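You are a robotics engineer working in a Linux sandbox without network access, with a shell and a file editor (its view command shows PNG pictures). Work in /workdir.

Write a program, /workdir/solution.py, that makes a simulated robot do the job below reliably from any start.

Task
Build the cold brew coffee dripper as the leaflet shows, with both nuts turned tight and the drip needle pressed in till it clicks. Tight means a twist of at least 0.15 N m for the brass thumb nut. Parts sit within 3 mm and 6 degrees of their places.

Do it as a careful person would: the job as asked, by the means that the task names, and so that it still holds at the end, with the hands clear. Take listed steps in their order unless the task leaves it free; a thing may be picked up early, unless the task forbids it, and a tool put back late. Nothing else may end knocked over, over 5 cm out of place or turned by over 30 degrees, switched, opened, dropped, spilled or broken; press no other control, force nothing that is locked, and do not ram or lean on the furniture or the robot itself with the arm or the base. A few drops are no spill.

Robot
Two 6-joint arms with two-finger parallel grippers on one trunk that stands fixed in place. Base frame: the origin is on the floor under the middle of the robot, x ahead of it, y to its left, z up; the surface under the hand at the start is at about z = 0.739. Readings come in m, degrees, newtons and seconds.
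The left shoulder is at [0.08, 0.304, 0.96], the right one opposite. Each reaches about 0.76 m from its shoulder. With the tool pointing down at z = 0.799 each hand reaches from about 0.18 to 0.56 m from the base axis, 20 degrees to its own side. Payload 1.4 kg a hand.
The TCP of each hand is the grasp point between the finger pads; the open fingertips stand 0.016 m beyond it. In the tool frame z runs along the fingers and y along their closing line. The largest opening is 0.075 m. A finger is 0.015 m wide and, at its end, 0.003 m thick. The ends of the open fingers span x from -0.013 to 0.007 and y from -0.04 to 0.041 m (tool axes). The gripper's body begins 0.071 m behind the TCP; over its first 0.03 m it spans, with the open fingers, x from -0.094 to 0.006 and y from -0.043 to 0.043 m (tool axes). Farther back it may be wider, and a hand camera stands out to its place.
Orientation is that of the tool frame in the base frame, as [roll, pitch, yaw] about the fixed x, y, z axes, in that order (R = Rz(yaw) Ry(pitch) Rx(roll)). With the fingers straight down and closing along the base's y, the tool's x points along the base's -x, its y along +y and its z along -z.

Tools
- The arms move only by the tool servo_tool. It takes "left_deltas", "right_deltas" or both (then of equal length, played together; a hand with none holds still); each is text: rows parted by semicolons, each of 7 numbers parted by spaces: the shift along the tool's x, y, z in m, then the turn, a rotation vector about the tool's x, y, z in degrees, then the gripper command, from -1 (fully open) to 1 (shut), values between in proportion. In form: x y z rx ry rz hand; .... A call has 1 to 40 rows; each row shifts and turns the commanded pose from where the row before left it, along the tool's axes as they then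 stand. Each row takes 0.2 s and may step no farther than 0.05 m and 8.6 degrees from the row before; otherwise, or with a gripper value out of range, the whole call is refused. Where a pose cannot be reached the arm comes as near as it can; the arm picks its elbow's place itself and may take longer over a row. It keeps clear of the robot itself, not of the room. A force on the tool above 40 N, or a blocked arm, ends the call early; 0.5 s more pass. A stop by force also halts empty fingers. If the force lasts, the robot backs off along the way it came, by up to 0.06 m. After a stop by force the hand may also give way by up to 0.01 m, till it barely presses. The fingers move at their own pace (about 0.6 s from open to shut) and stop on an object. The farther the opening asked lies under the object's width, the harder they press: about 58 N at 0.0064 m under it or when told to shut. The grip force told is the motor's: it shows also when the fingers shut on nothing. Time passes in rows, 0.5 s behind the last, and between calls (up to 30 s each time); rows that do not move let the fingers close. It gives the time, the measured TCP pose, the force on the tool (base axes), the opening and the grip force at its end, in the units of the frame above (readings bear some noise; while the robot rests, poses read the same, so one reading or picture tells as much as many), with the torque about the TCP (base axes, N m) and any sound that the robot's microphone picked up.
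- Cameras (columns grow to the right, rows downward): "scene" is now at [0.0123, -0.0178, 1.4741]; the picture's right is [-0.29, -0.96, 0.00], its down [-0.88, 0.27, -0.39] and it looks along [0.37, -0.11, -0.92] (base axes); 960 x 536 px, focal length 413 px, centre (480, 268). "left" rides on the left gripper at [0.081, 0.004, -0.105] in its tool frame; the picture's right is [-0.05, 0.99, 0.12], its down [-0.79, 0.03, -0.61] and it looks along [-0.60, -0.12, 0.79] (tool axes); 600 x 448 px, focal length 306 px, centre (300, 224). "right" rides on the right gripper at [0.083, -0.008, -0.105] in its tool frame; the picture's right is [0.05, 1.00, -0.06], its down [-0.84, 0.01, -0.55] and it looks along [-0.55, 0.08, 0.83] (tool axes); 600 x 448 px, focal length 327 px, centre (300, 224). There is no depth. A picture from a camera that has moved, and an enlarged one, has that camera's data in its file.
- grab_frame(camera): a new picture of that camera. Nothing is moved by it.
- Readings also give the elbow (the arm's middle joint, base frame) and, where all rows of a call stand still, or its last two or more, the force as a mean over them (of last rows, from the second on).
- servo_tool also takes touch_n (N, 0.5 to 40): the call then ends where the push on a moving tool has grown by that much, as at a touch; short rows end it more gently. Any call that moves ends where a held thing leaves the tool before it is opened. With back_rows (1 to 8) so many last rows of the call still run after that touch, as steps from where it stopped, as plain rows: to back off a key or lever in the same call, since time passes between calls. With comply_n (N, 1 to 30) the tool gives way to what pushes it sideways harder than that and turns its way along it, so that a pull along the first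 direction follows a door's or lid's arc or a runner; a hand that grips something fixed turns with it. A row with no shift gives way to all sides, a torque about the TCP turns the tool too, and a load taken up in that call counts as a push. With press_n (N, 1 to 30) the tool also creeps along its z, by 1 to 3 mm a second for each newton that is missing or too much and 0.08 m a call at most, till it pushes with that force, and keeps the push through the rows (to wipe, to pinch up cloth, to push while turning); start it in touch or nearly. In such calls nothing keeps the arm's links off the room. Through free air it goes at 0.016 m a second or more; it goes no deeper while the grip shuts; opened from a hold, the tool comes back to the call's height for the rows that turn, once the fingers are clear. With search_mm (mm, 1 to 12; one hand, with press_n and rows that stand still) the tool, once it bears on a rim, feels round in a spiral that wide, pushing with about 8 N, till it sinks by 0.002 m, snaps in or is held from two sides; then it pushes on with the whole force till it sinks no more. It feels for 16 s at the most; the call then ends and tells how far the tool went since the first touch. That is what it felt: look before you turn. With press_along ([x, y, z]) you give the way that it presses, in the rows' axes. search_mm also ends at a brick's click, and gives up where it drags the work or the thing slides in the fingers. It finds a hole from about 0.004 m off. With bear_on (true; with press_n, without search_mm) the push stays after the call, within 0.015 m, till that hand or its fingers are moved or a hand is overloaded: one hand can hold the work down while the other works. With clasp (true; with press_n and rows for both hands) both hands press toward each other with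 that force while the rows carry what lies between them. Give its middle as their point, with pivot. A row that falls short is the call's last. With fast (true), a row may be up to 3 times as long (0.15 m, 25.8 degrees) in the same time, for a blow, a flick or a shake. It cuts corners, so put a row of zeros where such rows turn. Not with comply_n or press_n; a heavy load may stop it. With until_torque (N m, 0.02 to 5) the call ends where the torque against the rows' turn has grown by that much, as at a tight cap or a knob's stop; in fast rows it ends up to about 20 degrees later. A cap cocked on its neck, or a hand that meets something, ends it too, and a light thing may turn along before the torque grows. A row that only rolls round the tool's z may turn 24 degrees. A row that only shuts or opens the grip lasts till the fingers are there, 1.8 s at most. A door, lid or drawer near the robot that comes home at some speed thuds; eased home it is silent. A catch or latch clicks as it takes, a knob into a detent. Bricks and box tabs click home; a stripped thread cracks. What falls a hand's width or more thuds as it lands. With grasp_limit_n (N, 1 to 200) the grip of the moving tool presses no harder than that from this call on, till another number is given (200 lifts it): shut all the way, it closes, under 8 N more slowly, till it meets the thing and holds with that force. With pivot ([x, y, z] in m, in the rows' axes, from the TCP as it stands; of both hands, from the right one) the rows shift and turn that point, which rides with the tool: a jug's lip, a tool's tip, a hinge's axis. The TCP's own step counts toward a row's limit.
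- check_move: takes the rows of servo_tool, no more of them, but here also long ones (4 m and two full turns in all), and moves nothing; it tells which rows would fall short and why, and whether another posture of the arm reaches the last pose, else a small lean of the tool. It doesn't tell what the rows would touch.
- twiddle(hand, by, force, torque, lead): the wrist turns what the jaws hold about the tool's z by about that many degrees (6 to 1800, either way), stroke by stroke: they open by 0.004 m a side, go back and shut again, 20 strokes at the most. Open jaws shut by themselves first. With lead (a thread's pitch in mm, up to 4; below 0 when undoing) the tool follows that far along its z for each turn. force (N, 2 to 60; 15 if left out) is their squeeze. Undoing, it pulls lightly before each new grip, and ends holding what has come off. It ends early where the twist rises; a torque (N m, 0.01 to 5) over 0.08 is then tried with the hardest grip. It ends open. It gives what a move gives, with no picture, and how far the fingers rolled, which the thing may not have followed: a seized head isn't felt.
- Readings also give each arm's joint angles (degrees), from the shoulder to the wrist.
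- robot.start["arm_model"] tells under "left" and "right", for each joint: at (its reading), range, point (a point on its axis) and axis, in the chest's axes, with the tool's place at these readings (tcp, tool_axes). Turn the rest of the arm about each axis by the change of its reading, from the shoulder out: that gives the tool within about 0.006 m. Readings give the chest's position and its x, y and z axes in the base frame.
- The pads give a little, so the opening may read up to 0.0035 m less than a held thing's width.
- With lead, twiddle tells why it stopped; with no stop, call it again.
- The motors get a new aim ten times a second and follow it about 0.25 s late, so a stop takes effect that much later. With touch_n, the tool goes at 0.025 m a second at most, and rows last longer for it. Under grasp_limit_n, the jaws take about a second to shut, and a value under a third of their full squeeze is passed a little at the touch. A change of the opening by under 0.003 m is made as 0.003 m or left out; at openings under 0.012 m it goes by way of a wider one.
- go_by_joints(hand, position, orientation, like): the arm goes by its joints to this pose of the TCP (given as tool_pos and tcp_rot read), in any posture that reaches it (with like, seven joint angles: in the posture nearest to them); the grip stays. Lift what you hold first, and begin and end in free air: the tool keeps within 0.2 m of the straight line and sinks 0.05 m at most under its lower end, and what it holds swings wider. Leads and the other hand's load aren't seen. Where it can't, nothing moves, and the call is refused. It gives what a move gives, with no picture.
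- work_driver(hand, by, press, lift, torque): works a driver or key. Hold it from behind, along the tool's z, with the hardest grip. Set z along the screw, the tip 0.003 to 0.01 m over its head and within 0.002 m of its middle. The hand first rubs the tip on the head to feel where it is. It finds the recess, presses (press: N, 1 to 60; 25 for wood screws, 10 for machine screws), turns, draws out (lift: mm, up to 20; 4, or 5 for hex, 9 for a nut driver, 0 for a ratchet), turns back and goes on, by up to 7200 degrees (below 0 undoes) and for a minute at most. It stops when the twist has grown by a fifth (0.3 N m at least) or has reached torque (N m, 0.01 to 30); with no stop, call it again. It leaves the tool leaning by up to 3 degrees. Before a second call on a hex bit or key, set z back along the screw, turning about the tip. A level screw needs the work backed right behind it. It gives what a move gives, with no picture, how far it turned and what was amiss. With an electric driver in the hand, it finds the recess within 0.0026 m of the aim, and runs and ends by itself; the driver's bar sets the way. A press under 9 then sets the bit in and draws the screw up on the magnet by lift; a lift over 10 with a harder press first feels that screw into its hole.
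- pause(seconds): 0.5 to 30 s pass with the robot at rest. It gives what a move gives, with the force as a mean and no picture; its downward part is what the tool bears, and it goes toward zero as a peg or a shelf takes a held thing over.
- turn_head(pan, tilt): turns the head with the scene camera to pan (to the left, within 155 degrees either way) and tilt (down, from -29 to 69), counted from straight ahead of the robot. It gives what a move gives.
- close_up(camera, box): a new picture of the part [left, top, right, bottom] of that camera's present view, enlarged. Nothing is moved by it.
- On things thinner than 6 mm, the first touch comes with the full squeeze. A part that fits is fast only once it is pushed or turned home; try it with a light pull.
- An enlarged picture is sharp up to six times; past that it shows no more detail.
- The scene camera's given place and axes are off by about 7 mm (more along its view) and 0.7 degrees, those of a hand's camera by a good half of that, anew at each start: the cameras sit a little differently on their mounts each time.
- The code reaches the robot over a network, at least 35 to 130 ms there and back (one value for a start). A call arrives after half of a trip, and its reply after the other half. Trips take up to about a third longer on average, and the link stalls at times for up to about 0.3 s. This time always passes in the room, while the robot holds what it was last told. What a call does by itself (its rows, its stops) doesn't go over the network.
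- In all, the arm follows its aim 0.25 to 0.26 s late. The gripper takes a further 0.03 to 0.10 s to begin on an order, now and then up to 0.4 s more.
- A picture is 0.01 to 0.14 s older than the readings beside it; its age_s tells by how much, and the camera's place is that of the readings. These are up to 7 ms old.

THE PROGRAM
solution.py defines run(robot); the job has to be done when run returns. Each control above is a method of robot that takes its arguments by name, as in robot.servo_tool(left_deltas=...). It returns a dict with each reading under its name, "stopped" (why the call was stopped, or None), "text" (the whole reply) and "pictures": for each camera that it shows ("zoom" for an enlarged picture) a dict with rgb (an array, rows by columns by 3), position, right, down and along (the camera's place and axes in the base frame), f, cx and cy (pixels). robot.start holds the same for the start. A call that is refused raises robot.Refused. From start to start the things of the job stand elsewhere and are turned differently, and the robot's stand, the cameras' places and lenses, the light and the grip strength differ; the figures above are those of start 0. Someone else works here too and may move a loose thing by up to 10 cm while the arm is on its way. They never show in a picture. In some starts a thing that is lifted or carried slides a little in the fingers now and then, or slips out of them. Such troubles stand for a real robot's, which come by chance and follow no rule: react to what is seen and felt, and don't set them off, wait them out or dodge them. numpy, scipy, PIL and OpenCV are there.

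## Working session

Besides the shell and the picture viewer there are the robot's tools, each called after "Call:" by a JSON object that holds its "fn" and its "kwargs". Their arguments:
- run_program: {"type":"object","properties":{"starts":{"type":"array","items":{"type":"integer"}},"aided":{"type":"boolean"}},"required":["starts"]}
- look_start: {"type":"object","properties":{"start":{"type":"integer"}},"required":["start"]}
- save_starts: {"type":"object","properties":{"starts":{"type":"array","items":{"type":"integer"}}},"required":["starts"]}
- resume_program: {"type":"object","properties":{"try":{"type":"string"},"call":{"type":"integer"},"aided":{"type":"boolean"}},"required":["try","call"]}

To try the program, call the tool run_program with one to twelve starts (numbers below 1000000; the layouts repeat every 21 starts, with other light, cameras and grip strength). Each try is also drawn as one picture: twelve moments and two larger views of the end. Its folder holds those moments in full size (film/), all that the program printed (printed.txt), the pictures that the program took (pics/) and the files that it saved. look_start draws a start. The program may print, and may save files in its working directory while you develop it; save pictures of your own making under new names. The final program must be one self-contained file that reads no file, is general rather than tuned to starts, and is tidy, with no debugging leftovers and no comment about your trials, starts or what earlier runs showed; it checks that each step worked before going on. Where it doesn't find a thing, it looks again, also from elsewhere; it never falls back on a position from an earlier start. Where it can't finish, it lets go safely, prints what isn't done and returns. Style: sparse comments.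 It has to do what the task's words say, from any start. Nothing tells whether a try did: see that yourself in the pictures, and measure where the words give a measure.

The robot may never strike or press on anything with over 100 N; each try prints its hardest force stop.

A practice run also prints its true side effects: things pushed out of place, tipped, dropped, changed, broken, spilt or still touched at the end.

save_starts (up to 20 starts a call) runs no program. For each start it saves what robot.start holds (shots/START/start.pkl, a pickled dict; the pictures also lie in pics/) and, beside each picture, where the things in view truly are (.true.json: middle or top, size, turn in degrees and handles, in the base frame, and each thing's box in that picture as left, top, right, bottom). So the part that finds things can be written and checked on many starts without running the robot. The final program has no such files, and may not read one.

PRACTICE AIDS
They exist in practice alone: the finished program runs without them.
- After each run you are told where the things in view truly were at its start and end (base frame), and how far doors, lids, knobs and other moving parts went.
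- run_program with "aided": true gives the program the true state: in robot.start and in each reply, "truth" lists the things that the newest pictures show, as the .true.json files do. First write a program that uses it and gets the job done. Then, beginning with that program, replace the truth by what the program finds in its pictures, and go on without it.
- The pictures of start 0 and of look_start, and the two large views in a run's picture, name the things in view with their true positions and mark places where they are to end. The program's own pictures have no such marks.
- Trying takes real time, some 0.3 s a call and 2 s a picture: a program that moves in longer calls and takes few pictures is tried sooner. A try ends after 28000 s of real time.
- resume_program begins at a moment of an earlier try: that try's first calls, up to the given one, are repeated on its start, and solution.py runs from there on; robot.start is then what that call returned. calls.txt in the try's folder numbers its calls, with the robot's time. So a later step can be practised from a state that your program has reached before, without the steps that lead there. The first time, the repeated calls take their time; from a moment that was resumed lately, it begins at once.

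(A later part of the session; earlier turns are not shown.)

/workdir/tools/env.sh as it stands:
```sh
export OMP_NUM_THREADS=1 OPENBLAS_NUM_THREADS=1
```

Call:
{"fn": "run_program", "kwargs": {"starts": [504,506,507,513,516,519,521,522,524,511,509,520]}}

```text
start 504: the program ran to its end; ended at 960 s after 586 calls; force stops 0; side effects: none; picture: runs/053_start504/film.png
truly, at the start (base frame, m): dripper base middle [0.34, -0.094, 0.751], turned 158.0 degrees; long post middle [0.594, 0.16, 0.817], turned 37.0 degrees; short post middle [0.621, 0.126, 0.799], turned -153.0 degrees; long post middle [0.568, 0.194, 0.817], turned 132.0 degrees; short post middle [0.647, 0.091, 0.799], turned -153.0 degrees; dripper shelf middle [0.404, -0.267, 0.759], turned 22.0 degrees; dripper shelf middle [0.417, -0.369, 0.759], turned 7.0 degrees; cork cup middle [0.363, 0.232, 0.754], turned 92.0 degrees; coffee beaker middle [0.513, -0.195, 0.778], turned -154.0 degrees; beaker funnel middle [0.596, -0.047, 0.749], turned 152.0 degrees; amber grounds glass middle [0.333, 0.144, 0.768], turned -126.0 degrees; steel filter middle [0.245, -0.319, 0.762], turned -57.0 degrees; shower dish middle [0.278, -0.606, 0.747], turned -30.0 degrees; blue water flask middle [0.511, -0.013, 0.775], turned -23.0 degrees; flask lid middle [0.289, 0.312, 0.746], turned 169.0 degrees; brass thumb nut middle [0.389, -0.533, 0.746], turned 91.0 degrees
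truly, at the end (base frame, m): dripper base middle [0.34, -0.094, 0.751], turned 158.0 degrees; long post middle [0.278, -0.069, 0.823], turned 66.0 degrees; short post middle [0.403, -0.119, 0.926], turned -117.0 degrees; long post middle [0.402, -0.12, 0.823], turned 156.0 degrees; short post middle [0.278, -0.068, 0.926], turned -117.0 degrees; dripper shelf middle [0.34, -0.094, 0.954], turned -22.0 degrees; dripper shelf middle [0.34, -0.094, 0.879], turned -22.0 degrees; cork cup middle [0.341, -0.094, 0.765], turned 64.0 degrees; coffee beaker middle [0.34, -0.094, 0.793], turned -117.0 degrees; beaker funnel middle [0.341, -0.094, 0.836], turned -167.0 degrees; amber grounds glass middle [0.34, -0.095, 0.887], turned -149.0 degrees; shower dish middle [0.34, -0.095, 0.919], turned 60.0 degrees; blue water flask middle [0.34, -0.094, 0.974], turned -43.0 degrees; flask lid middle [0.34, -0.093, 1.012], turned 136.0 degrees; brass thumb nut middle [0.403, -0.119, 0.966], turned -52.0 degrees; brass thumb nut middle [0.278, -0.068, 0.966], turned 61.0 degrees
The dripper is built.

start 506: the program ran to its end; ended at 1070 s after 599 calls; force stops 0; side effects: none; picture: runs/053_start506/film.png
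truly, at the start (base frame, m): dripper base middle [0.36, 0.052, 0.757], turned -87.0 degrees; long post middle [0.605, 0.218, 0.829], turned 86.0 degrees; short post middle [0.608, 0.171, 0.809], turned -4.0 degrees; long post middle [0.601, 0.265, 0.829], turned -90.0 degrees; short post middle [0.612, 0.124, 0.809], turned 6.0 degrees; dripper shelf middle [0.358, -0.154, 0.766], turned -166.0 degrees; dripper shelf middle [0.379, -0.271, 0.766], turned -161.0 degrees; cork cup middle [0.558, -0.26, 0.76], turned -155.0 degrees; coffee beaker middle [0.438, 0.294, 0.787], turned 84.0 degrees; beaker funnel middle [0.558, -0.421, 0.755], turned -98.0 degrees; amber grounds glass middle [0.333, 0.206, 0.776], turned -107.0 degrees; steel filter middle [0.551, 0.413, 0.769], turned -80.0 degrees; shower dish middle [0.537, 0.046, 0.753], turned 113.0 degrees; blue water flask middle [0.516, -0.147, 0.783], turned -97.0 degrees; flask lid middle [0.327, 0.409, 0.752], turned -162.0 degrees; brass thumb nut middle [0.407, -0.47, 0.752], turned -122.0 degrees
truly, at the end (base frame, m): dripper base middle [0.36, 0.052, 0.757], turned -87.0 degrees; long post middle [0.357, 0.125, 0.836], turned 90.0 degrees; short post middle [0.363, -0.022, 0.948], turned -92.0 degrees; long post middle [0.363, -0.022, 0.836], turned -179.0 degrees; short post middle [0.357, 0.125, 0.948], turned -2.0 degrees; dripper shelf middle [0.36, 0.052, 0.978], turned -87.0 degrees; dripper shelf middle [0.36, 0.052, 0.897], turned -87.0 degrees; cork cup middle [0.361, 0.051, 0.772], turned -112.0 degrees; coffee beaker middle [0.36, 0.052, 0.803], turned 45.0 degrees; beaker funnel middle [0.361, 0.052, 0.85], turned -35.0 degrees; amber grounds glass middle [0.361, 0.051, 0.905], turned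 157.0 degrees; steel filter middle [0.361, 0.051, 0.903], turned -134.0 degrees; shower dish middle [0.36, 0.051, 0.941], turned 116.0 degrees; blue water flask middle [0.36, 0.052, 1.0], turned -66.0 degrees; flask lid middle [0.36, 0.051, 1.042], turned 107.0 degrees; brass thumb nut middle [0.363, -0.022, 0.992], turned -143.0 degrees
The dripper is built.

start 507: the program ran to its end; ended at 653 s after 544 calls; force stops 0; side effects: none; picture: runs/053_start507/film.png
truly, at the start (base frame, m): dripper base middle [0.414, 0.225, 0.752], turned -99.0 degrees; long post middle [0.571, 0.521, 0.818], turned 96.0 degrees; short post middle [0.574, 0.478, 0.8], turned 180.0 degrees; long post middle [0.568, 0.564, 0.818], turned -167.0 degrees; short post middle [0.578, 0.435, 0.8], turned 84.0 degrees; dripper shelf middle [0.437, 0.076, 0.76], turned 154.0 degrees; dripper shelf middle [0.433, -0.058, 0.76], turned 0.0 degrees; cork cup middle [0.261, 0.57, 0.755], turned 171.0 degrees; coffee beaker middle [0.393, 0.367, 0.78], turned 24.0 degrees; beaker funnel middle [0.643, -0.036, 0.751], turned 33.0 degrees; amber grounds glass middle [0.452, 0.402, 0.769], turned 154.0 degrees; steel filter middle [0.582, 0.275, 0.763], turned -39.0 degrees; shower dish middle [0.339, 0.52, 0.748], turned 106.0 degrees; blue water flask middle [0.592, 0.18, 0.776], turned 140.0 degrees; flask lid middle [0.566, -0.245, 0.747], turned -30.0 degrees; brass thumb nut middle [0.28, -0.034, 0.748], turned -11.0 degrees
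truly, at the end (base frame, m): dripper base middle [0.414, 0.225, 0.752], turned -99.0 degrees; long post middle [0.571, 0.521, 0.818], turned 97.0 degrees; short post middle [0.574, 0.478, 0.8], turned 180.0 degrees; long post middle [0.404, 0.159, 0.825], turned 172.0 degrees; short post middle [0.578, 0.435, 0.8], turned 87.0 degrees; dripper shelf middle [0.437, 0.076, 0.76], turned 154.0 degrees; dripper shelf middle [0.433, -0.058, 0.76], turned 0.0 degrees; cork cup middle [0.414, 0.225, 0.766], turned 106.0 degrees; coffee beaker middle [0.414, 0.226, 0.795], turned 0.0 degrees; beaker funnel middle [0.415, 0.226, 0.838], turned 65.0 degrees; amber grounds glass middle [0.452, 0.402, 0.769], turned 154.0 degrees; steel filter middle [0.582, 0.275, 0.763], turned -39.0 degrees; shower dish middle [0.339, 0.52, 0.748], turned 106.0 degrees; blue water flask middle [0.592, 0.18, 0.776], turned 140.0 degrees; flask lid middle [0.566, -0.245, 0.747], turned -30.0 degrees; brass thumb nut middle [0.28, -0.034, 0.748], turned -11.0 degrees
Stopped, as the fingers missed the long. Not done: long, shelf, amber, filter, dish, short, short, shelf, nut, nut, flask, needle, lid

start 513: the program ran to its end; ended at 1060 s after 667 calls; force stops 0; side effects: none; picture: runs/053_start513/film.png
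truly, at the start (base frame, m): dripper base middle [0.489, 0.151, 0.761], turned 175.0 degrees; long post middle [0.564, 0.423, 0.836], turned 88.0 degrees; short post middle [0.563, 0.375, 0.815], turned -81.0 degrees; long post middle [0.566, 0.472, 0.836], turned -94.0 degrees; short post middle [0.562, 0.326, 0.815], turned -81.0 degrees; dripper shelf middle [0.477, -0.018, 0.768], turned 6.0 degrees; dripper shelf middle [0.48, -0.117, 0.764], turned -2.0 degrees; cork cup middle [0.222, 0.352, 0.764], turned 135.0 degrees; coffee beaker middle [0.39, 0.458, 0.792], turned 79.0 degrees; beaker funnel middle [0.43, 0.355, 0.759], turned -41.0 degrees; amber grounds glass middle [0.627, -0.283, 0.781], turned -32.0 degrees; steel filter middle [0.449, 0.67, 0.774], turned 156.0 degrees; shower dish middle [0.321, -0.025, 0.757], turned -112.0 degrees; blue water flask middle [0.309, 0.298, 0.788], turned -23.0 degrees; flask lid middle [0.267, 0.523, 0.756], turned -157.0 degrees; brass thumb nut middle [0.617, -0.14, 0.756], turned -92.0 degrees
truly, at the end (base frame, m): dripper base middle [0.489, 0.151, 0.761], turned 175.0 degrees; long post middle [0.413, 0.157, 0.843], turned 82.0 degrees; short post middle [0.413, 0.157, 0.959], turned -99.0 degrees; long post middle [0.565, 0.144, 0.843], turned -97.0 degrees; short post middle [0.565, 0.145, 0.959], turned -99.0 degrees; dripper shelf middle [0.489, 0.151, 0.906], turned -5.0 degrees; dripper shelf middle [0.489, 0.151, 0.991], turned -5.0 degrees; cork cup middle [0.489, 0.151, 0.777], turned 142.0 degrees; coffee beaker middle [0.489, 0.151, 0.809], turned 34.0 degrees; beaker funnel middle [0.489, 0.151, 0.858], turned -70.0 degrees; amber grounds glass middle [0.49, 0.151, 0.915], turned 12.0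 degrees; steel filter middle [0.489, 0.151, 0.912], turned 92.0 degrees; shower dish middle [0.49, 0.152, 0.952], turned -80.0 degrees; blue water flask middle [0.49, 0.151, 1.013], turned 4.0 degrees; flask lid middle [0.49, 0.152, 1.056], turned 167.0 degrees; brass thumb nut middle [0.413, 0.157, 1.005], turned -84.0 degrees
The dripper is built.

start 516: the program ran to its end; ended at 1119 s after 633 calls; force stops 0; side effects: none; picture: runs/053_start516/film.png
truly, at the start (base frame, m): dripper base middle [0.305, 0.124, 0.751], turned -169.0 degrees; long post middle [0.605, 0.34, 0.823], turned -14.0 degrees; short post middle [0.6, 0.294, 0.803], turned -175.0 degrees; long post middle [0.609, 0.386, 0.823], turned 90.0 degrees; short post middle [0.595, 0.247, 0.803], turned 74.0 degrees; dripper shelf middle [0.442, -0.051, 0.758], turned -40.0 degrees; dripper shelf middle [0.439, -0.148, 0.758], turned -41.0 degrees; cork cup middle [0.482, 0.298, 0.754], turned 90.0 degrees; coffee beaker middle [0.522, 0.135, 0.781], turned 47.0 degrees; beaker funnel middle [0.398, 0.414, 0.75], turned 151.0 degrees; amber grounds glass middle [0.781, 0.349, 0.77], turned 148.0 degrees; steel filter middle [0.397, 0.293, 0.763], turned 22.0 degrees; shower dish middle [0.596, 0.556, 0.747], turned -139.0 degrees; blue water flask middle [0.309, -0.314, 0.777], turned -28.0 degrees; flask lid middle [0.559, -0.297, 0.746], turned 169.0 degrees; brass thumb nut middle [0.496, -0.245, 0.746], turned -70.0 degrees
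truly, at the end (base frame, m): dripper base middle [0.305, 0.124, 0.751], turned -169.0 degrees; long post middle [0.234, 0.11, 0.83], turned 9.0 degrees; short post middle [0.233, 0.11, 0.941], turned 7.0 degrees; dripper shelf middle [0.305, 0.124, 0.89], turned 11.0 degrees; dripper shelf middle [0.305, 0.124, 0.971], turned 11.0 degrees; cork cup middle [0.305, 0.124, 0.766], turned 38.0 degrees; coffee beaker middle [0.306, 0.125, 0.797], turned 31.0 degrees; beaker funnel middle [0.306, 0.125, 0.844], turned 97.0 degrees; amber grounds glass middle [0.305, 0.124, 0.899], turned -53.0 degrees; steel filter middle [0.305, 0.124, 0.896], turned -13.0 degrees; shower dish middle [0.305, 0.124, 0.934], turned 157.0 degrees; blue water flask middle [0.304, 0.124, 0.993], turned -26.0 degrees; flask lid middle [0.305, 0.125, 1.034], turned -132.0 degrees; brass thumb nut middle [0.233, 0.11, 0.984], turned -89.0 degrees; brass thumb nut middle [0.377, 0.138, 0.984], turned -133.0 degrees; drip needle middle [0.304, 0.124, 1.009], turned 124.0 degrees
The dripper is built.

start 519: the program ran to its end; ended at 976 s after 592 calls; force stops 0; side effects: none; picture: runs/053_start519/film.png
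truly, at the start (base frame, m): dripper base middle [0.307, 0.097, 0.759], turned -180.0 degrees; long post middle [0.526, 0.343, 0.829], turned 159.0 degrees; short post middle [0.504, 0.303, 0.809], turned 70.0 degrees; long post middle [0.549, 0.383, 0.829], turned 60.0 degrees; short post middle [0.481, 0.263, 0.809], turned -130.0 degrees; dripper shelf middle [0.462, -0.08, 0.767], turned -3.0 degrees; dripper shelf middle [0.422, -0.194, 0.767], turned -37.0 degrees; cork cup middle [0.421, 0.333, 0.762], turned 70.0 degrees; coffee beaker middle [0.59, -0.096, 0.788], turned 93.0 degrees; beaker funnel middle [0.36, 0.447, 0.757], turned 144.0 degrees; amber grounds glass middle [0.223, 0.262, 0.777], turned -14.0 degrees; steel filter middle [0.604, 0.123, 0.771], turned 125.0 degrees; shower dish middle [0.671, 0.376, 0.755], turned 97.0 degrees; blue water flask middle [0.476, 0.609, 0.784], turned 161.0 degrees; flask lid middle [0.565, -0.338, 0.754], turned -107.0 degrees; brass thumb nut middle [0.325, -0.161, 0.754], turned 125.0 degrees
truly, at the end (base frame, m): dripper base middle [0.307, 0.097, 0.759], turned -180.0 degrees; long post middle [0.235, 0.097, 0.836], turned 88.0 degrees; short post middle [0.378, 0.097, 0.944], turned -4.0 degrees; long post middle [0.378, 0.097, 0.836], turned -1.0 degrees; short post middle [0.235, 0.097, 0.944], turned 176.0 degrees; dripper shelf middle [0.307, 0.097, 0.895], turned 0.0 degrees; dripper shelf middle [0.307, 0.097, 0.974], turned 0.0 degrees; cork cup middle [0.306, 0.098, 0.774], turned 24.0 degrees; coffee beaker middle [0.306, 0.098, 0.804], turned 130.0 degrees; beaker funnel middle [0.305, 0.098, 0.85], turned 56.0 degrees; amber grounds glass middle [0.308, 0.097, 0.903], turned -86.0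 degrees; steel filter middle [0.307, 0.097, 0.901], turned 104.0 degrees; shower dish middle [0.308, 0.097, 0.937], turned 51.0 degrees; blue water flask middle [0.306, 0.097, 0.996], turned 85.0 degrees; flask lid middle [0.307, 0.098, 1.036], turned -44.0 degrees; brass thumb nut middle [0.378, 0.097, 0.987], turned 168.0 degrees
The dripper is built.

start 521: the program ran to its end; ended at 1097 s after 670 calls; force stops 0; side effects: none; picture: runs/053_start521/film.png
truly, at the start (base frame, m): dripper base middle [0.481, 0.106, 0.757], turned -176.0 degrees; long post middle [0.62, 0.362, 0.831], turned -10.0 degrees; short post middle [0.612, 0.314, 0.811], turned 70.0 degrees; long post middle [0.628, 0.409, 0.831], turned -16.0 degrees; short post middle [0.604, 0.266, 0.811], turned 1.0 degrees; dripper shelf middle [0.513, -0.041, 0.765], turned -33.0 degrees; dripper shelf middle [0.494, -0.165, 0.765], turned 155.0 degrees; cork cup middle [0.427, 0.544, 0.76], turned 6.0 degrees; coffee beaker middle [0.473, 0.381, 0.788], turned 84.0 degrees; beaker funnel middle [0.259, 0.313, 0.756], turned -35.0 degrees; amber grounds glass middle [0.39, 0.276, 0.777], turned -33.0 degrees; steel filter middle [0.639, -0.135, 0.77], turned -180.0 degrees; shower dish middle [0.319, 0.18, 0.753], turned -148.0 degrees; blue water flask middle [0.294, 0.502, 0.784], turned 144.0 degrees; flask lid middle [0.336, -0.137, 0.752], turned -153.0 degrees; brass thumb nut middle [0.408, -0.221, 0.752], turned -86.0 degrees
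truly, at the end (base frame, m): dripper base middle [0.481, 0.106, 0.757], turned -176.0 degrees; long post middle [0.405, 0.101, 0.839], turned 2.0 degrees; short post middle [0.556, 0.112, 0.954], turned 90.0 degrees; long post middle [0.556, 0.111, 0.839], turned 1.0 degrees; short post middle [0.405, 0.101, 0.954], turned 0.0 degrees; dripper shelf middle [0.481, 0.107, 0.901], turned 4.0 degrees; dripper shelf middle [0.481, 0.106, 0.986], turned -176.0 degrees; cork cup middle [0.481, 0.106, 0.773], turned -55.0 degrees; coffee beaker middle [0.482, 0.106, 0.805], turned 152.0 degrees; amber grounds glass middle [0.48, 0.106, 0.91], turned -53.0 degrees; steel filter middle [0.479, 0.106, 0.908], turned -151.0 degrees; shower dish middle [0.48, 0.106, 0.947], turned -131.0 degrees; blue water flask middle [0.48, 0.106, 1.008], turned 73.0 degrees; flask lid middle [0.48, 0.106, 1.051], turned -121.0 degrees; brass thumb nut middle [0.405, 0.101, 1.0], turned 167.0 degrees; brass thumb nut middle [0.556, 0.112, 1.0], turned -133.0 degrees
The dripper is built.

start 522: the program ran to its end; ended at 1282 s after 760 calls; force stops 0; side effects: none; picture: runs/053_start522/film.png
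truly, at the start (base frame, m): dripper base middle [0.533, 0.1, 0.755], turned -7.0 degrees; long post middle [0.593, 0.295, 0.821], turned 102.0 degrees; short post middle [0.596, 0.252, 0.802], turned 100.0 degrees; long post middle [0.59, 0.338, 0.821], turned 94.0 degrees; short post middle [0.599, 0.209, 0.802], turned -168.0 degrees; dripper shelf middle [0.457, -0.135, 0.763], turned -53.0 degrees; dripper shelf middle [0.372, -0.211, 0.763], turned 148.0 degrees; cork cup middle [0.356, 0.345, 0.757], turned 102.0 degrees; coffee beaker middle [0.501, 0.517, 0.782], turned 110.0 degrees; beaker funnel middle [0.282, -0.271, 0.753], turned -11.0 degrees; amber grounds glass middle [0.646, 0.458, 0.772], turned -5.0 degrees; steel filter middle [0.479, 0.37, 0.766], turned -120.0 degrees; shower dish middle [0.228, 0.134, 0.751], turned 17.0 degrees; blue water flask middle [0.529, -0.032, 0.778], turned 56.0 degrees; flask lid middle [0.572, -0.359, 0.75], turned -148.0 degrees; brass thumb nut middle [0.244, -0.051, 0.75], turned 58.0 degrees
truly, at the end (base frame, m): dripper base middle [0.533, 0.1, 0.755], turned -7.0 degrees; long post middle [0.6, 0.092, 0.827], turned 81.0 degrees; short post middle [0.6, 0.092, 0.93], turned 79.0 degrees; long post middle [0.466, 0.109, 0.827], turned 80.0 degrees; short post middle [0.466, 0.109, 0.93], turned 168.0 degrees; dripper shelf middle [0.533, 0.1, 0.883], turned -7.0 degrees; dripper shelf middle [0.533, 0.101, 0.958], turned 173.0 degrees; cork cup middle [0.534, 0.1, 0.769], turned 70.0 degrees; coffee beaker middle [0.535, 0.1, 0.797], turned 60.0 degrees; beaker funnel middle [0.535, 0.099, 0.84], turned 34.0 degrees; amber grounds glass middle [0.533, 0.101, 0.891], turned -44.0 degrees; steel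 filter middle [0.533, 0.1, 0.888], turned -150.0 degrees; shower dish middle [0.533, 0.101, 0.923], turned 85.0 degrees; blue water flask middle [0.533, 0.101, 0.978], turned 68.0 degrees; flask lid middle [0.534, 0.101, 1.016], turned -76.0 degrees; brass thumb nut middle [0.466, 0.109, 0.97], turned 69.0 degrees
The dripper is built.

start 524: the program ran to its end; ended at 1199 s after 693 calls; force stops 0; side effects: none; picture: runs/053_start524/film.png
truly, at the start (base frame, m): dripper base middle [0.556, 0.071, 0.749], turned 104.0 degrees; long post middle [0.427, 0.317, 0.816], turned -81.0 degrees; short post middle [0.428, 0.273, 0.797], turned -10.0 degrees; long post middle [0.427, 0.36, 0.816], turned 90.0 degrees; short post middle [0.444, 0.225, 0.797], turned -94.0 degrees; dripper shelf middle [0.515, -0.138, 0.758], turned -42.0 degrees; dripper shelf middle [0.471, -0.263, 0.758], turned -38.0 degrees; cork cup middle [0.288, 0.517, 0.751], turned 50.0 degrees; coffee beaker middle [0.512, 0.518, 0.777], turned -84.0 degrees; beaker funnel middle [0.643, -0.267, 0.747], turned -166.0 degrees; amber grounds glass middle [0.249, 0.332, 0.766], turned 180.0 degrees; steel filter middle [0.375, -0.134, 0.76], turned -44.0 degrees; shower dish middle [0.559, -0.362, 0.745], turned 98.0 degrees; blue water flask middle [0.213, 0.132, 0.773], turned -68.0 degrees; flask lid middle [0.66, 0.472, 0.744], turned 19.0 degrees; brass thumb nut middle [0.277, 0.382, 0.744], turned -129.0 degrees
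truly, at the end (base frame, m): dripper base middle [0.556, 0.071, 0.749], turned 104.0 degrees; long post middle [0.573, 0.004, 0.823], turned -78.0 degrees; short post middle [0.539, 0.138, 0.927], turned 10.0 degrees; long post middle [0.539, 0.137, 0.823], turned 101.0 degrees; short post middle [0.572, 0.004, 0.927], turned -170.0 degrees; dripper shelf middle [0.556, 0.071, 0.879], turned -76.0 degrees; dripper shelf middle [0.556, 0.071, 0.956], turned -76.0 degrees; cork cup middle [0.557, 0.07, 0.763], turned 11.0 degrees; coffee beaker middle [0.557, 0.071, 0.792], turned -135.0 degrees; beaker funnel middle [0.558, 0.071, 0.836], turned -133.0 degrees; amber grounds glass middle [0.556, 0.07, 0.887], turned 69.0 degrees; steel filter middle [0.556, 0.07, 0.885], turned -16.0 degrees; shower dish middle [0.556, 0.07, 0.92], turned 159.0 degrees; blue water flask middle [0.556, 0.071, 0.976], turned -176.0 degrees; flask lid middle [0.557, 0.071, 1.015], turned -22.0 degrees; brass thumb nut middle [0.539, 0.138, 0.968], turned 124.0 degrees
The dripper is built.

start 511: the program ran to its end; ended at 1259 s after 759 calls; force stops 0; side effects: none; picture: runs/053_start511/film.png
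truly, at the start (base frame, m): dripper base middle [0.503, 0.043, 0.753], turned 120.0 degrees; long post middle [0.596, 0.278, 0.821], turned -27.0 degrees; short post middle [0.595, 0.225, 0.802], turned -19.0 degrees; long post middle [0.611, 0.32, 0.821], turned -27.0 degrees; short post middle [0.568, 0.195, 0.802], turned 71.0 degrees; dripper shelf middle [0.521, -0.164, 0.761], turned -170.0 degrees; dripper shelf middle [0.507, -0.266, 0.761], turned 43.0 degrees; cork cup middle [0.427, 0.297, 0.756], turned 7.0 degrees; coffee beaker middle [0.371, 0.473, 0.782], turned -4.0 degrees; beaker funnel middle [0.407, 0.217, 0.752], turned 175.0 degrees; amber grounds glass middle [0.33, 0.128, 0.771], turned 165.0 degrees; steel filter middle [0.642, -0.108, 0.765], turned 42.0 degrees; shower dish middle [0.483, -0.384, 0.75], turned -148.0 degrees; blue water flask middle [0.255, 0.34, 0.778], turned 82.0 degrees; flask lid middle [0.604, 0.46, 0.749], turned -125.0 degrees; brass thumb nut middle [0.343, -0.007, 0.749], turned 37.0 degrees
truly, at the end (base frame, m): dripper base middle [0.503, 0.043, 0.753], turned 120.0 degrees; long post middle [0.468, 0.103, 0.828], turned -62.0 degrees; short post middle [0.468, 0.103, 0.933], turned -64.0 degrees; long post middle [0.538, -0.016, 0.828], turned -60.0 degrees; short post middle [0.537, -0.016, 0.933], turned 26.0 degrees; dripper shelf middle [0.503, 0.043, 0.885], turned 120.0 degrees; dripper shelf middle [0.503, 0.044, 0.961], turned 120.0 degrees; cork cup middle [0.503, 0.043, 0.768], turned -39.0 degrees; coffee beaker middle [0.504, 0.042, 0.797], turned -63.0 degrees; beaker funnel middle [0.503, 0.043, 0.841], turned 158.0 degrees; amber grounds glass middle [0.502, 0.043, 0.893], turned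 -177.0 degrees; steel filter middle [0.502, 0.042, 0.89], turned 61.0 degrees; shower dish middle [0.502, 0.042, 0.926], turned -89.0 degrees; blue water flask middle [0.502, 0.043, 0.982], turned 47.0 degrees; flask lid middle [0.503, 0.042, 1.021], turned -172.0 degrees; brass thumb nut middle [0.537, -0.016, 0.974], turned -180.0 degrees
The dripper is built.

start 509: the program ran to its end; ended at 1114 s after 675 calls; force stops 0; side effects: none; picture: runs/053_start509/film.png
truly, at the start (base frame, m): dripper base middle [0.447, -0.061, 0.755], turned -99.0 degrees; long post middle [0.633, 0.191, 0.821], turned 95.0 degrees; short post middle [0.642, 0.149, 0.803], turned 112.0 degrees; long post middle [0.624, 0.233, 0.821], turned -165.0 degrees; short post middle [0.652, 0.107, 0.803], turned 14.0 degrees; dripper shelf middle [0.567, -0.21, 0.763], turned 162.0 degrees; dripper shelf middle [0.562, -0.324, 0.763], turned -175.0 degrees; cork cup middle [0.254, -0.321, 0.758], turned 163.0 degrees; coffee beaker middle [0.527, 0.156, 0.783], turned 31.0 degrees; beaker funnel middle [0.579, 0.013, 0.754], turned 150.0 degrees; amber grounds glass middle [0.613, -0.052, 0.773], turned 19.0 degrees; steel filter middle [0.381, 0.279, 0.767], turned -72.0 degrees; shower dish middle [0.395, 0.357, 0.752], turned 37.0 degrees; blue water flask middle [0.512, 0.285, 0.779], turned -147.0 degrees; flask lid middle [0.305, 0.119, 0.751], turned 91.0 degrees; brass thumb nut middle [0.402, -0.457, 0.751], turned -91.0 degrees
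truly, at the end (base frame, m): dripper base middle [0.447, -0.061, 0.755], turned -99.0 degrees; long post middle [0.458, 0.005, 0.828], turned 78.0 degrees; short post middle [0.436, -0.128, 0.931], turned 76.0 degrees; long post middle [0.436, -0.128, 0.828], turned 169.0 degrees; short post middle [0.458, 0.006, 0.931], turned -14.0 degrees; dripper shelf middle [0.447, -0.061, 0.959], turned -99.0 degrees; dripper shelf middle [0.447, -0.061, 0.884], turned -100.0 degrees; cork cup middle [0.448, -0.061, 0.769], turned -176.0 degrees; coffee beaker middle [0.448, -0.061, 0.798], turned 3.0 degrees; beaker funnel middle [0.448, -0.062, 0.841], turned 138.0 degrees; amber grounds glass middle [0.448, -0.061, 0.892], turned 12.0 degrees; steel filter middle [0.447, -0.06, 0.889], turned -106.0 degrees; shower dish middle [0.447, -0.06, 0.924], turned -15.0 degrees; blue water flask middle [0.448, -0.06, 0.979], turned 171.0 degrees; flask lid middle [0.448, -0.06, 1.017], turned 63.0 degrees; brass thumb nut middle [0.436, -0.128, 0.971], turned -102.0 degrees
The dripper is built.

start 520: the program ran to its end; ended at 1111 s after 670 calls; force stops 0; side effects: none; picture: runs/053_start520/film.png
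truly, at the start (base frame, m): dripper base middle [0.405, -0.024, 0.748], turned 155.0 degrees; long post middle [0.609, 0.183, 0.82], turned -73.0 degrees; short post middle [0.62, 0.137, 0.8], turned 92.0 degrees; long post middle [0.598, 0.229, 0.82], turned 98.0 degrees; short post middle [0.63, 0.092, 0.8], turned 2.0 degrees; dripper shelf middle [0.548, -0.179, 0.757], turned -32.0 degrees; dripper shelf middle [0.529, -0.289, 0.757], turned 158.0 degrees; cork cup middle [0.781, 0.274, 0.751], turned 63.0 degrees; coffee beaker middle [0.342, 0.188, 0.778], turned 29.0 degrees; beaker funnel middle [0.605, -0.054, 0.747], turned -137.0 degrees; amber grounds glass middle [0.468, 0.299, 0.767], turned -154.0 degrees; steel filter middle [0.34, -0.151, 0.76], turned 123.0 degrees; shower dish middle [0.415, -0.38, 0.744], turned -81.0 degrees; blue water flask middle [0.291, 0.306, 0.774], turned 162.0 degrees; flask lid middle [0.486, 0.2, 0.743], turned -138.0 degrees; brass thumb nut middle [0.285, -0.33, 0.743], turned -97.0 degrees
truly, at the end (base frame, m): dripper base middle [0.405, -0.024, 0.748], turned 155.0 degrees; long post middle [0.339, 0.008, 0.827], turned -119.0 degrees; short post middle [0.471, -0.055, 0.939], turned 60.0 degrees; long post middle [0.471, -0.055, 0.827], turned 62.0 degrees; short post middle [0.339, 0.008, 0.939], turned -30.0 degrees; dripper shelf middle [0.405, -0.024, 0.888], turned -25.0 degrees; dripper shelf middle [0.405, -0.024, 0.969], turned 154.0 degrees; cork cup middle [0.405, -0.023, 0.763], turned -44.0 degrees; coffee beaker middle [0.405, -0.023, 0.794], turned 8.0 degrees; beaker funnel middle [0.404, -0.023, 0.841], turned -123.0 degrees; amber grounds glass middle [0.405, -0.023, 0.896], turned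 164.0 degrees; steel filter middle [0.404, -0.023, 0.894], turned 134.0 degrees; shower dish middle [0.405, -0.023, 0.931], turned -30.0 degrees; blue water flask middle [0.405, -0.024, 0.991], turned 178.0 degrees; flask lid middle [0.404, -0.024, 1.032], turned -167.0 degrees; brass thumb nut middle [0.471, -0.055, 0.982], turned -78.0 degrees
The dripper is built.
```

```bash
cd /workdir && cp solution.py exp/clean_053.py && mkdir -p bak && rm -rf bak/src053 && cp -r src bak/src053 && ls runs/053_start507 && sed -n 125,200p runs/053_start507/calls.txt | cut -c1-150; ls runs/053_start507/pics | grep png | sed -n 85,135p | tr '\n' ' '
```

```text
calls.txt
film
film.png
pics
printed.txt
solution.py
125 189.3 s pause
126 190.2 s go_by_joints
127 191.0 s go_by_joints
128 194.4 s servo_tool
129 194.5 s grab_frame
130 194.6 s close_up
131 194.8 s close_up
132 194.9 s close_up
133 195.0 s close_up
134 195.1 s close_up
135 195.3 s close_up
136 196.7 s close_up
137 200.7 s servo_tool
138 200.8 s close_up
139 200.9 s close_up
140 202.3 s servo_tool
141 205.3 s servo_tool
142 207.4 s servo_tool
143 208.4 s servo_tool
144 209.4 s servo_tool
145 210.7 s servo_tool
146 213.1 s servo_tool
147 214.3 s pause
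148 215.1 s go_by_joints
149 215.9 s go_by_joints
150 219.5 s servo_tool
151 219.6 s grab_frame
152 219.8 s close_up
153 219.9 s close_up
154 220.0 s close_up
155 220.1 s close_up
156 220.2 s close_up
157 220.4 s close_up
158 221.7 s close_up
159 225.3 s servo_tool
160 225.4 s close_up
161 225.5 s close_up
162 226.6 s servo_tool
163 229.9 s servo_tool
164 230.9 s servo_tool
165 232.9 s servo_tool
166 233.0 s close_up
167 233.2 s close_up
168 240.8 s servo_tool
169 240.9 s close_up
170 241.1 s close_up
171 242.6 s servo_tool
172 244.6 s servo_tool
173 244.7 s close_up
174 244.8 s close_up
175 247.1 s servo_tool
176 247.2 s close_up
177 247.4 s close_up
178 249.7 s servo_tool
179 249.8 s close_up
180 249.9 s close_up
181 251.9 s servo_tool
182 253.5 s servo_tool
183 254.8 s servo_tool
184 256.2 s servo_tool
185 256.3 s close_up
186 256.4 s close_up
187 257.8 s pause
188 258.6 s go_by_joints
189 259.5 s go_by_joints
190 261.1 s servo_tool
191 261.2 s close_up
192 261.3 s close_up
193 262.6 s servo_tool
194 264.6 s servo_tool
195 264.8 s close_up
196 264.9 s close_up
197 267.1 s servo_tool
198 267.2 s close_up
199 267.4 s close_up
200 269.6 s servo_tool
201_zoom.png 202_zoom.png 205_zoom.png 206_zoom.png 208_zoom.png 209_zoom.png 214_zoom.png 215_zoom.png 221_zoom.png 222_zoom.png 225_zoom.png 226_zoom.png 228_zoom.png 229_zoom.png 231_zoom.png 232_zoom.png 238_zoom.png 239_zoom.png 244_zoom.png 245_zoom.png 248_zoom.png 249_zoom.png 251_zoom.png 252_zoom.png 254_zoom.png 255_zoom.png 262_zoom.png 263_zoom.png 265_zoom.png 266_zoom.png 272_scene.png 273_zoom.png 274_zoom.png 275_zoom.png 276_zoom.png 277_zoom.png 278_zoom.png 279_zoom.png 281_zoom.png 282_zoom.png 287_scene.png 288_zoom.png 289_zoom.png 290_zoom.png 291_zoom.png 292_zoom.png 293_zoom.png 294_zoom.png 296_zoom.png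 297_zoom.png 309_scene.png 
```

View /workdir/runs/053_start507/film.png

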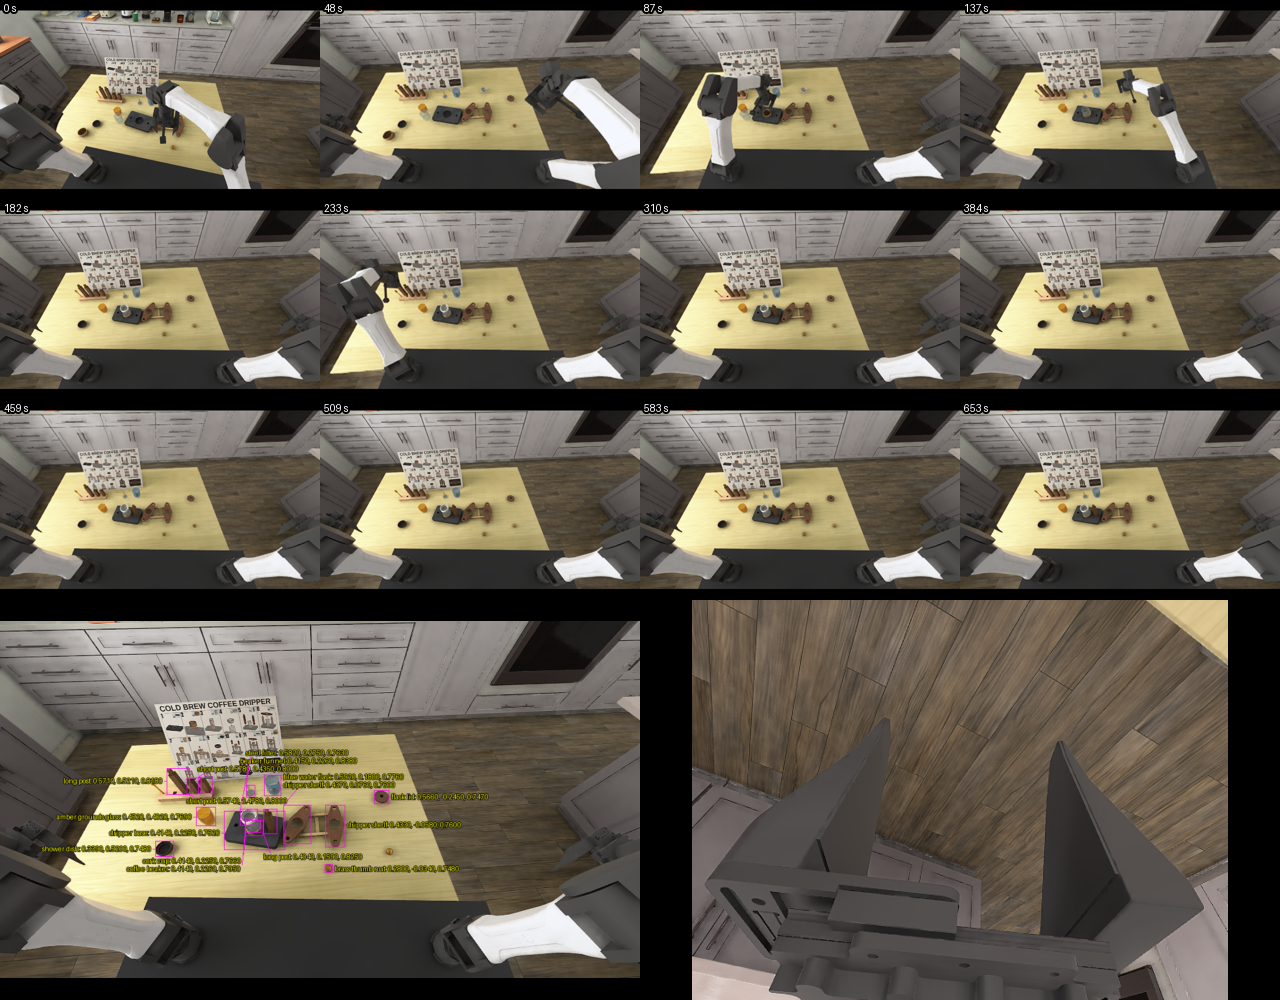

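```bash
cd /workdir && . tools/env.sh && ls runs/053_start507/pics | grep png | sed -n 50,85p | tr '\n' ' '; cat tools/pp.py; sed -n 108,125p runs/053_start507/calls.txt | tr '\n' ';'; ls runs/053_start507/pics | grep png | tail -32 | tr '\n' ' '
```

```text
132_zoom.png 138_scene.png 139_zoom.png 140_zoom.png 141_zoom.png 142_zoom.png 143_zoom.png 144_zoom.png 145_zoom.png 147_zoom.png 148_zoom.png 154_scene.png 155_zoom.png 156_zoom.png 157_zoom.png 158_zoom.png 159_zoom.png 160_zoom.png 161_zoom.png 163_zoom.png 164_zoom.png 178_scene.png 179_zoom.png 180_zoom.png 181_zoom.png 182_zoom.png 183_zoom.png 184_zoom.png 185_zoom.png 187_zoom.png 188_zoom.png 194_zoom.png 195_zoom.png 197_zoom.png 198_zoom.png 201_zoom.png import sys,glob,cv2,numpy as np
d=sys.argv[1];ims=[]
for n in sys.argv[2:]:
    f=glob.glob(f'{d}/pics/{int(n):03d}_*.png')[0];im=cv2.imread(f);im=cv2.resize(im,(int(im.shape[1]*400/im.shape[0]),400));im=cv2.copyMakeBorder(im[:,max(0,(im.shape[1]-540)//2):][:,:540],0,0,0,max(0,540-im.shape[1]),0);cv2.putText(im,n,(5,20),0,.7,(0,255,255),2);ims.append(im)
while len(ims)%3: ims.append(ims[0]*0)
cv2.imwrite('/workdir/pics/m.png',np.vstack([np.hstack(ims[k:k+3]) for k in range(0,len(ims),3)]))
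108 175.0 s close_up;109 175.2 s close_up;110 176.6 s pause;111 177.4 s go_by_joints;112 178.2 s go_by_joints;113 181.7 s servo_tool;114 181.8 s grab_frame;115 181.9 s close_up;116 182.0 s close_up;117 182.1 s close_up;118 182.2 s close_up;119 182.4 s close_up;120 182.5 s close_up;121 183.8 s close_up;122 187.7 s servo_tool;123 187.8 s close_up;124 187.9 s close_up;125 189.3 s pause;511_zoom.png 512_zoom.png 523_scene.png 524_zoom.png 525_zoom.png 526_zoom.png 527_zoom.png 528_zoom.png 529_zoom.png 530_zoom.png 532_zoom.png 533_zoom.png 544_scene.png 545_zoom.png 546_zoom.png 547_zoom.png 548_zoom.png 549_zoom.png 550_zoom.png 551_zoom.png 553_zoom.png 554_zoom.png 566_scene.png 567_zoom.png 568_zoom.png 569_zoom.png 570_zoom.png 571_zoom.png 572_zoom.png 573_zoom.png 575_zoom.png 576_zoom.png 
```

```bash
cd /workdir && . tools/env.sh && python tools/pp.py runs/053_start507 131 132 147 163 187 188 281 575 576
```

```text
(no output)
```

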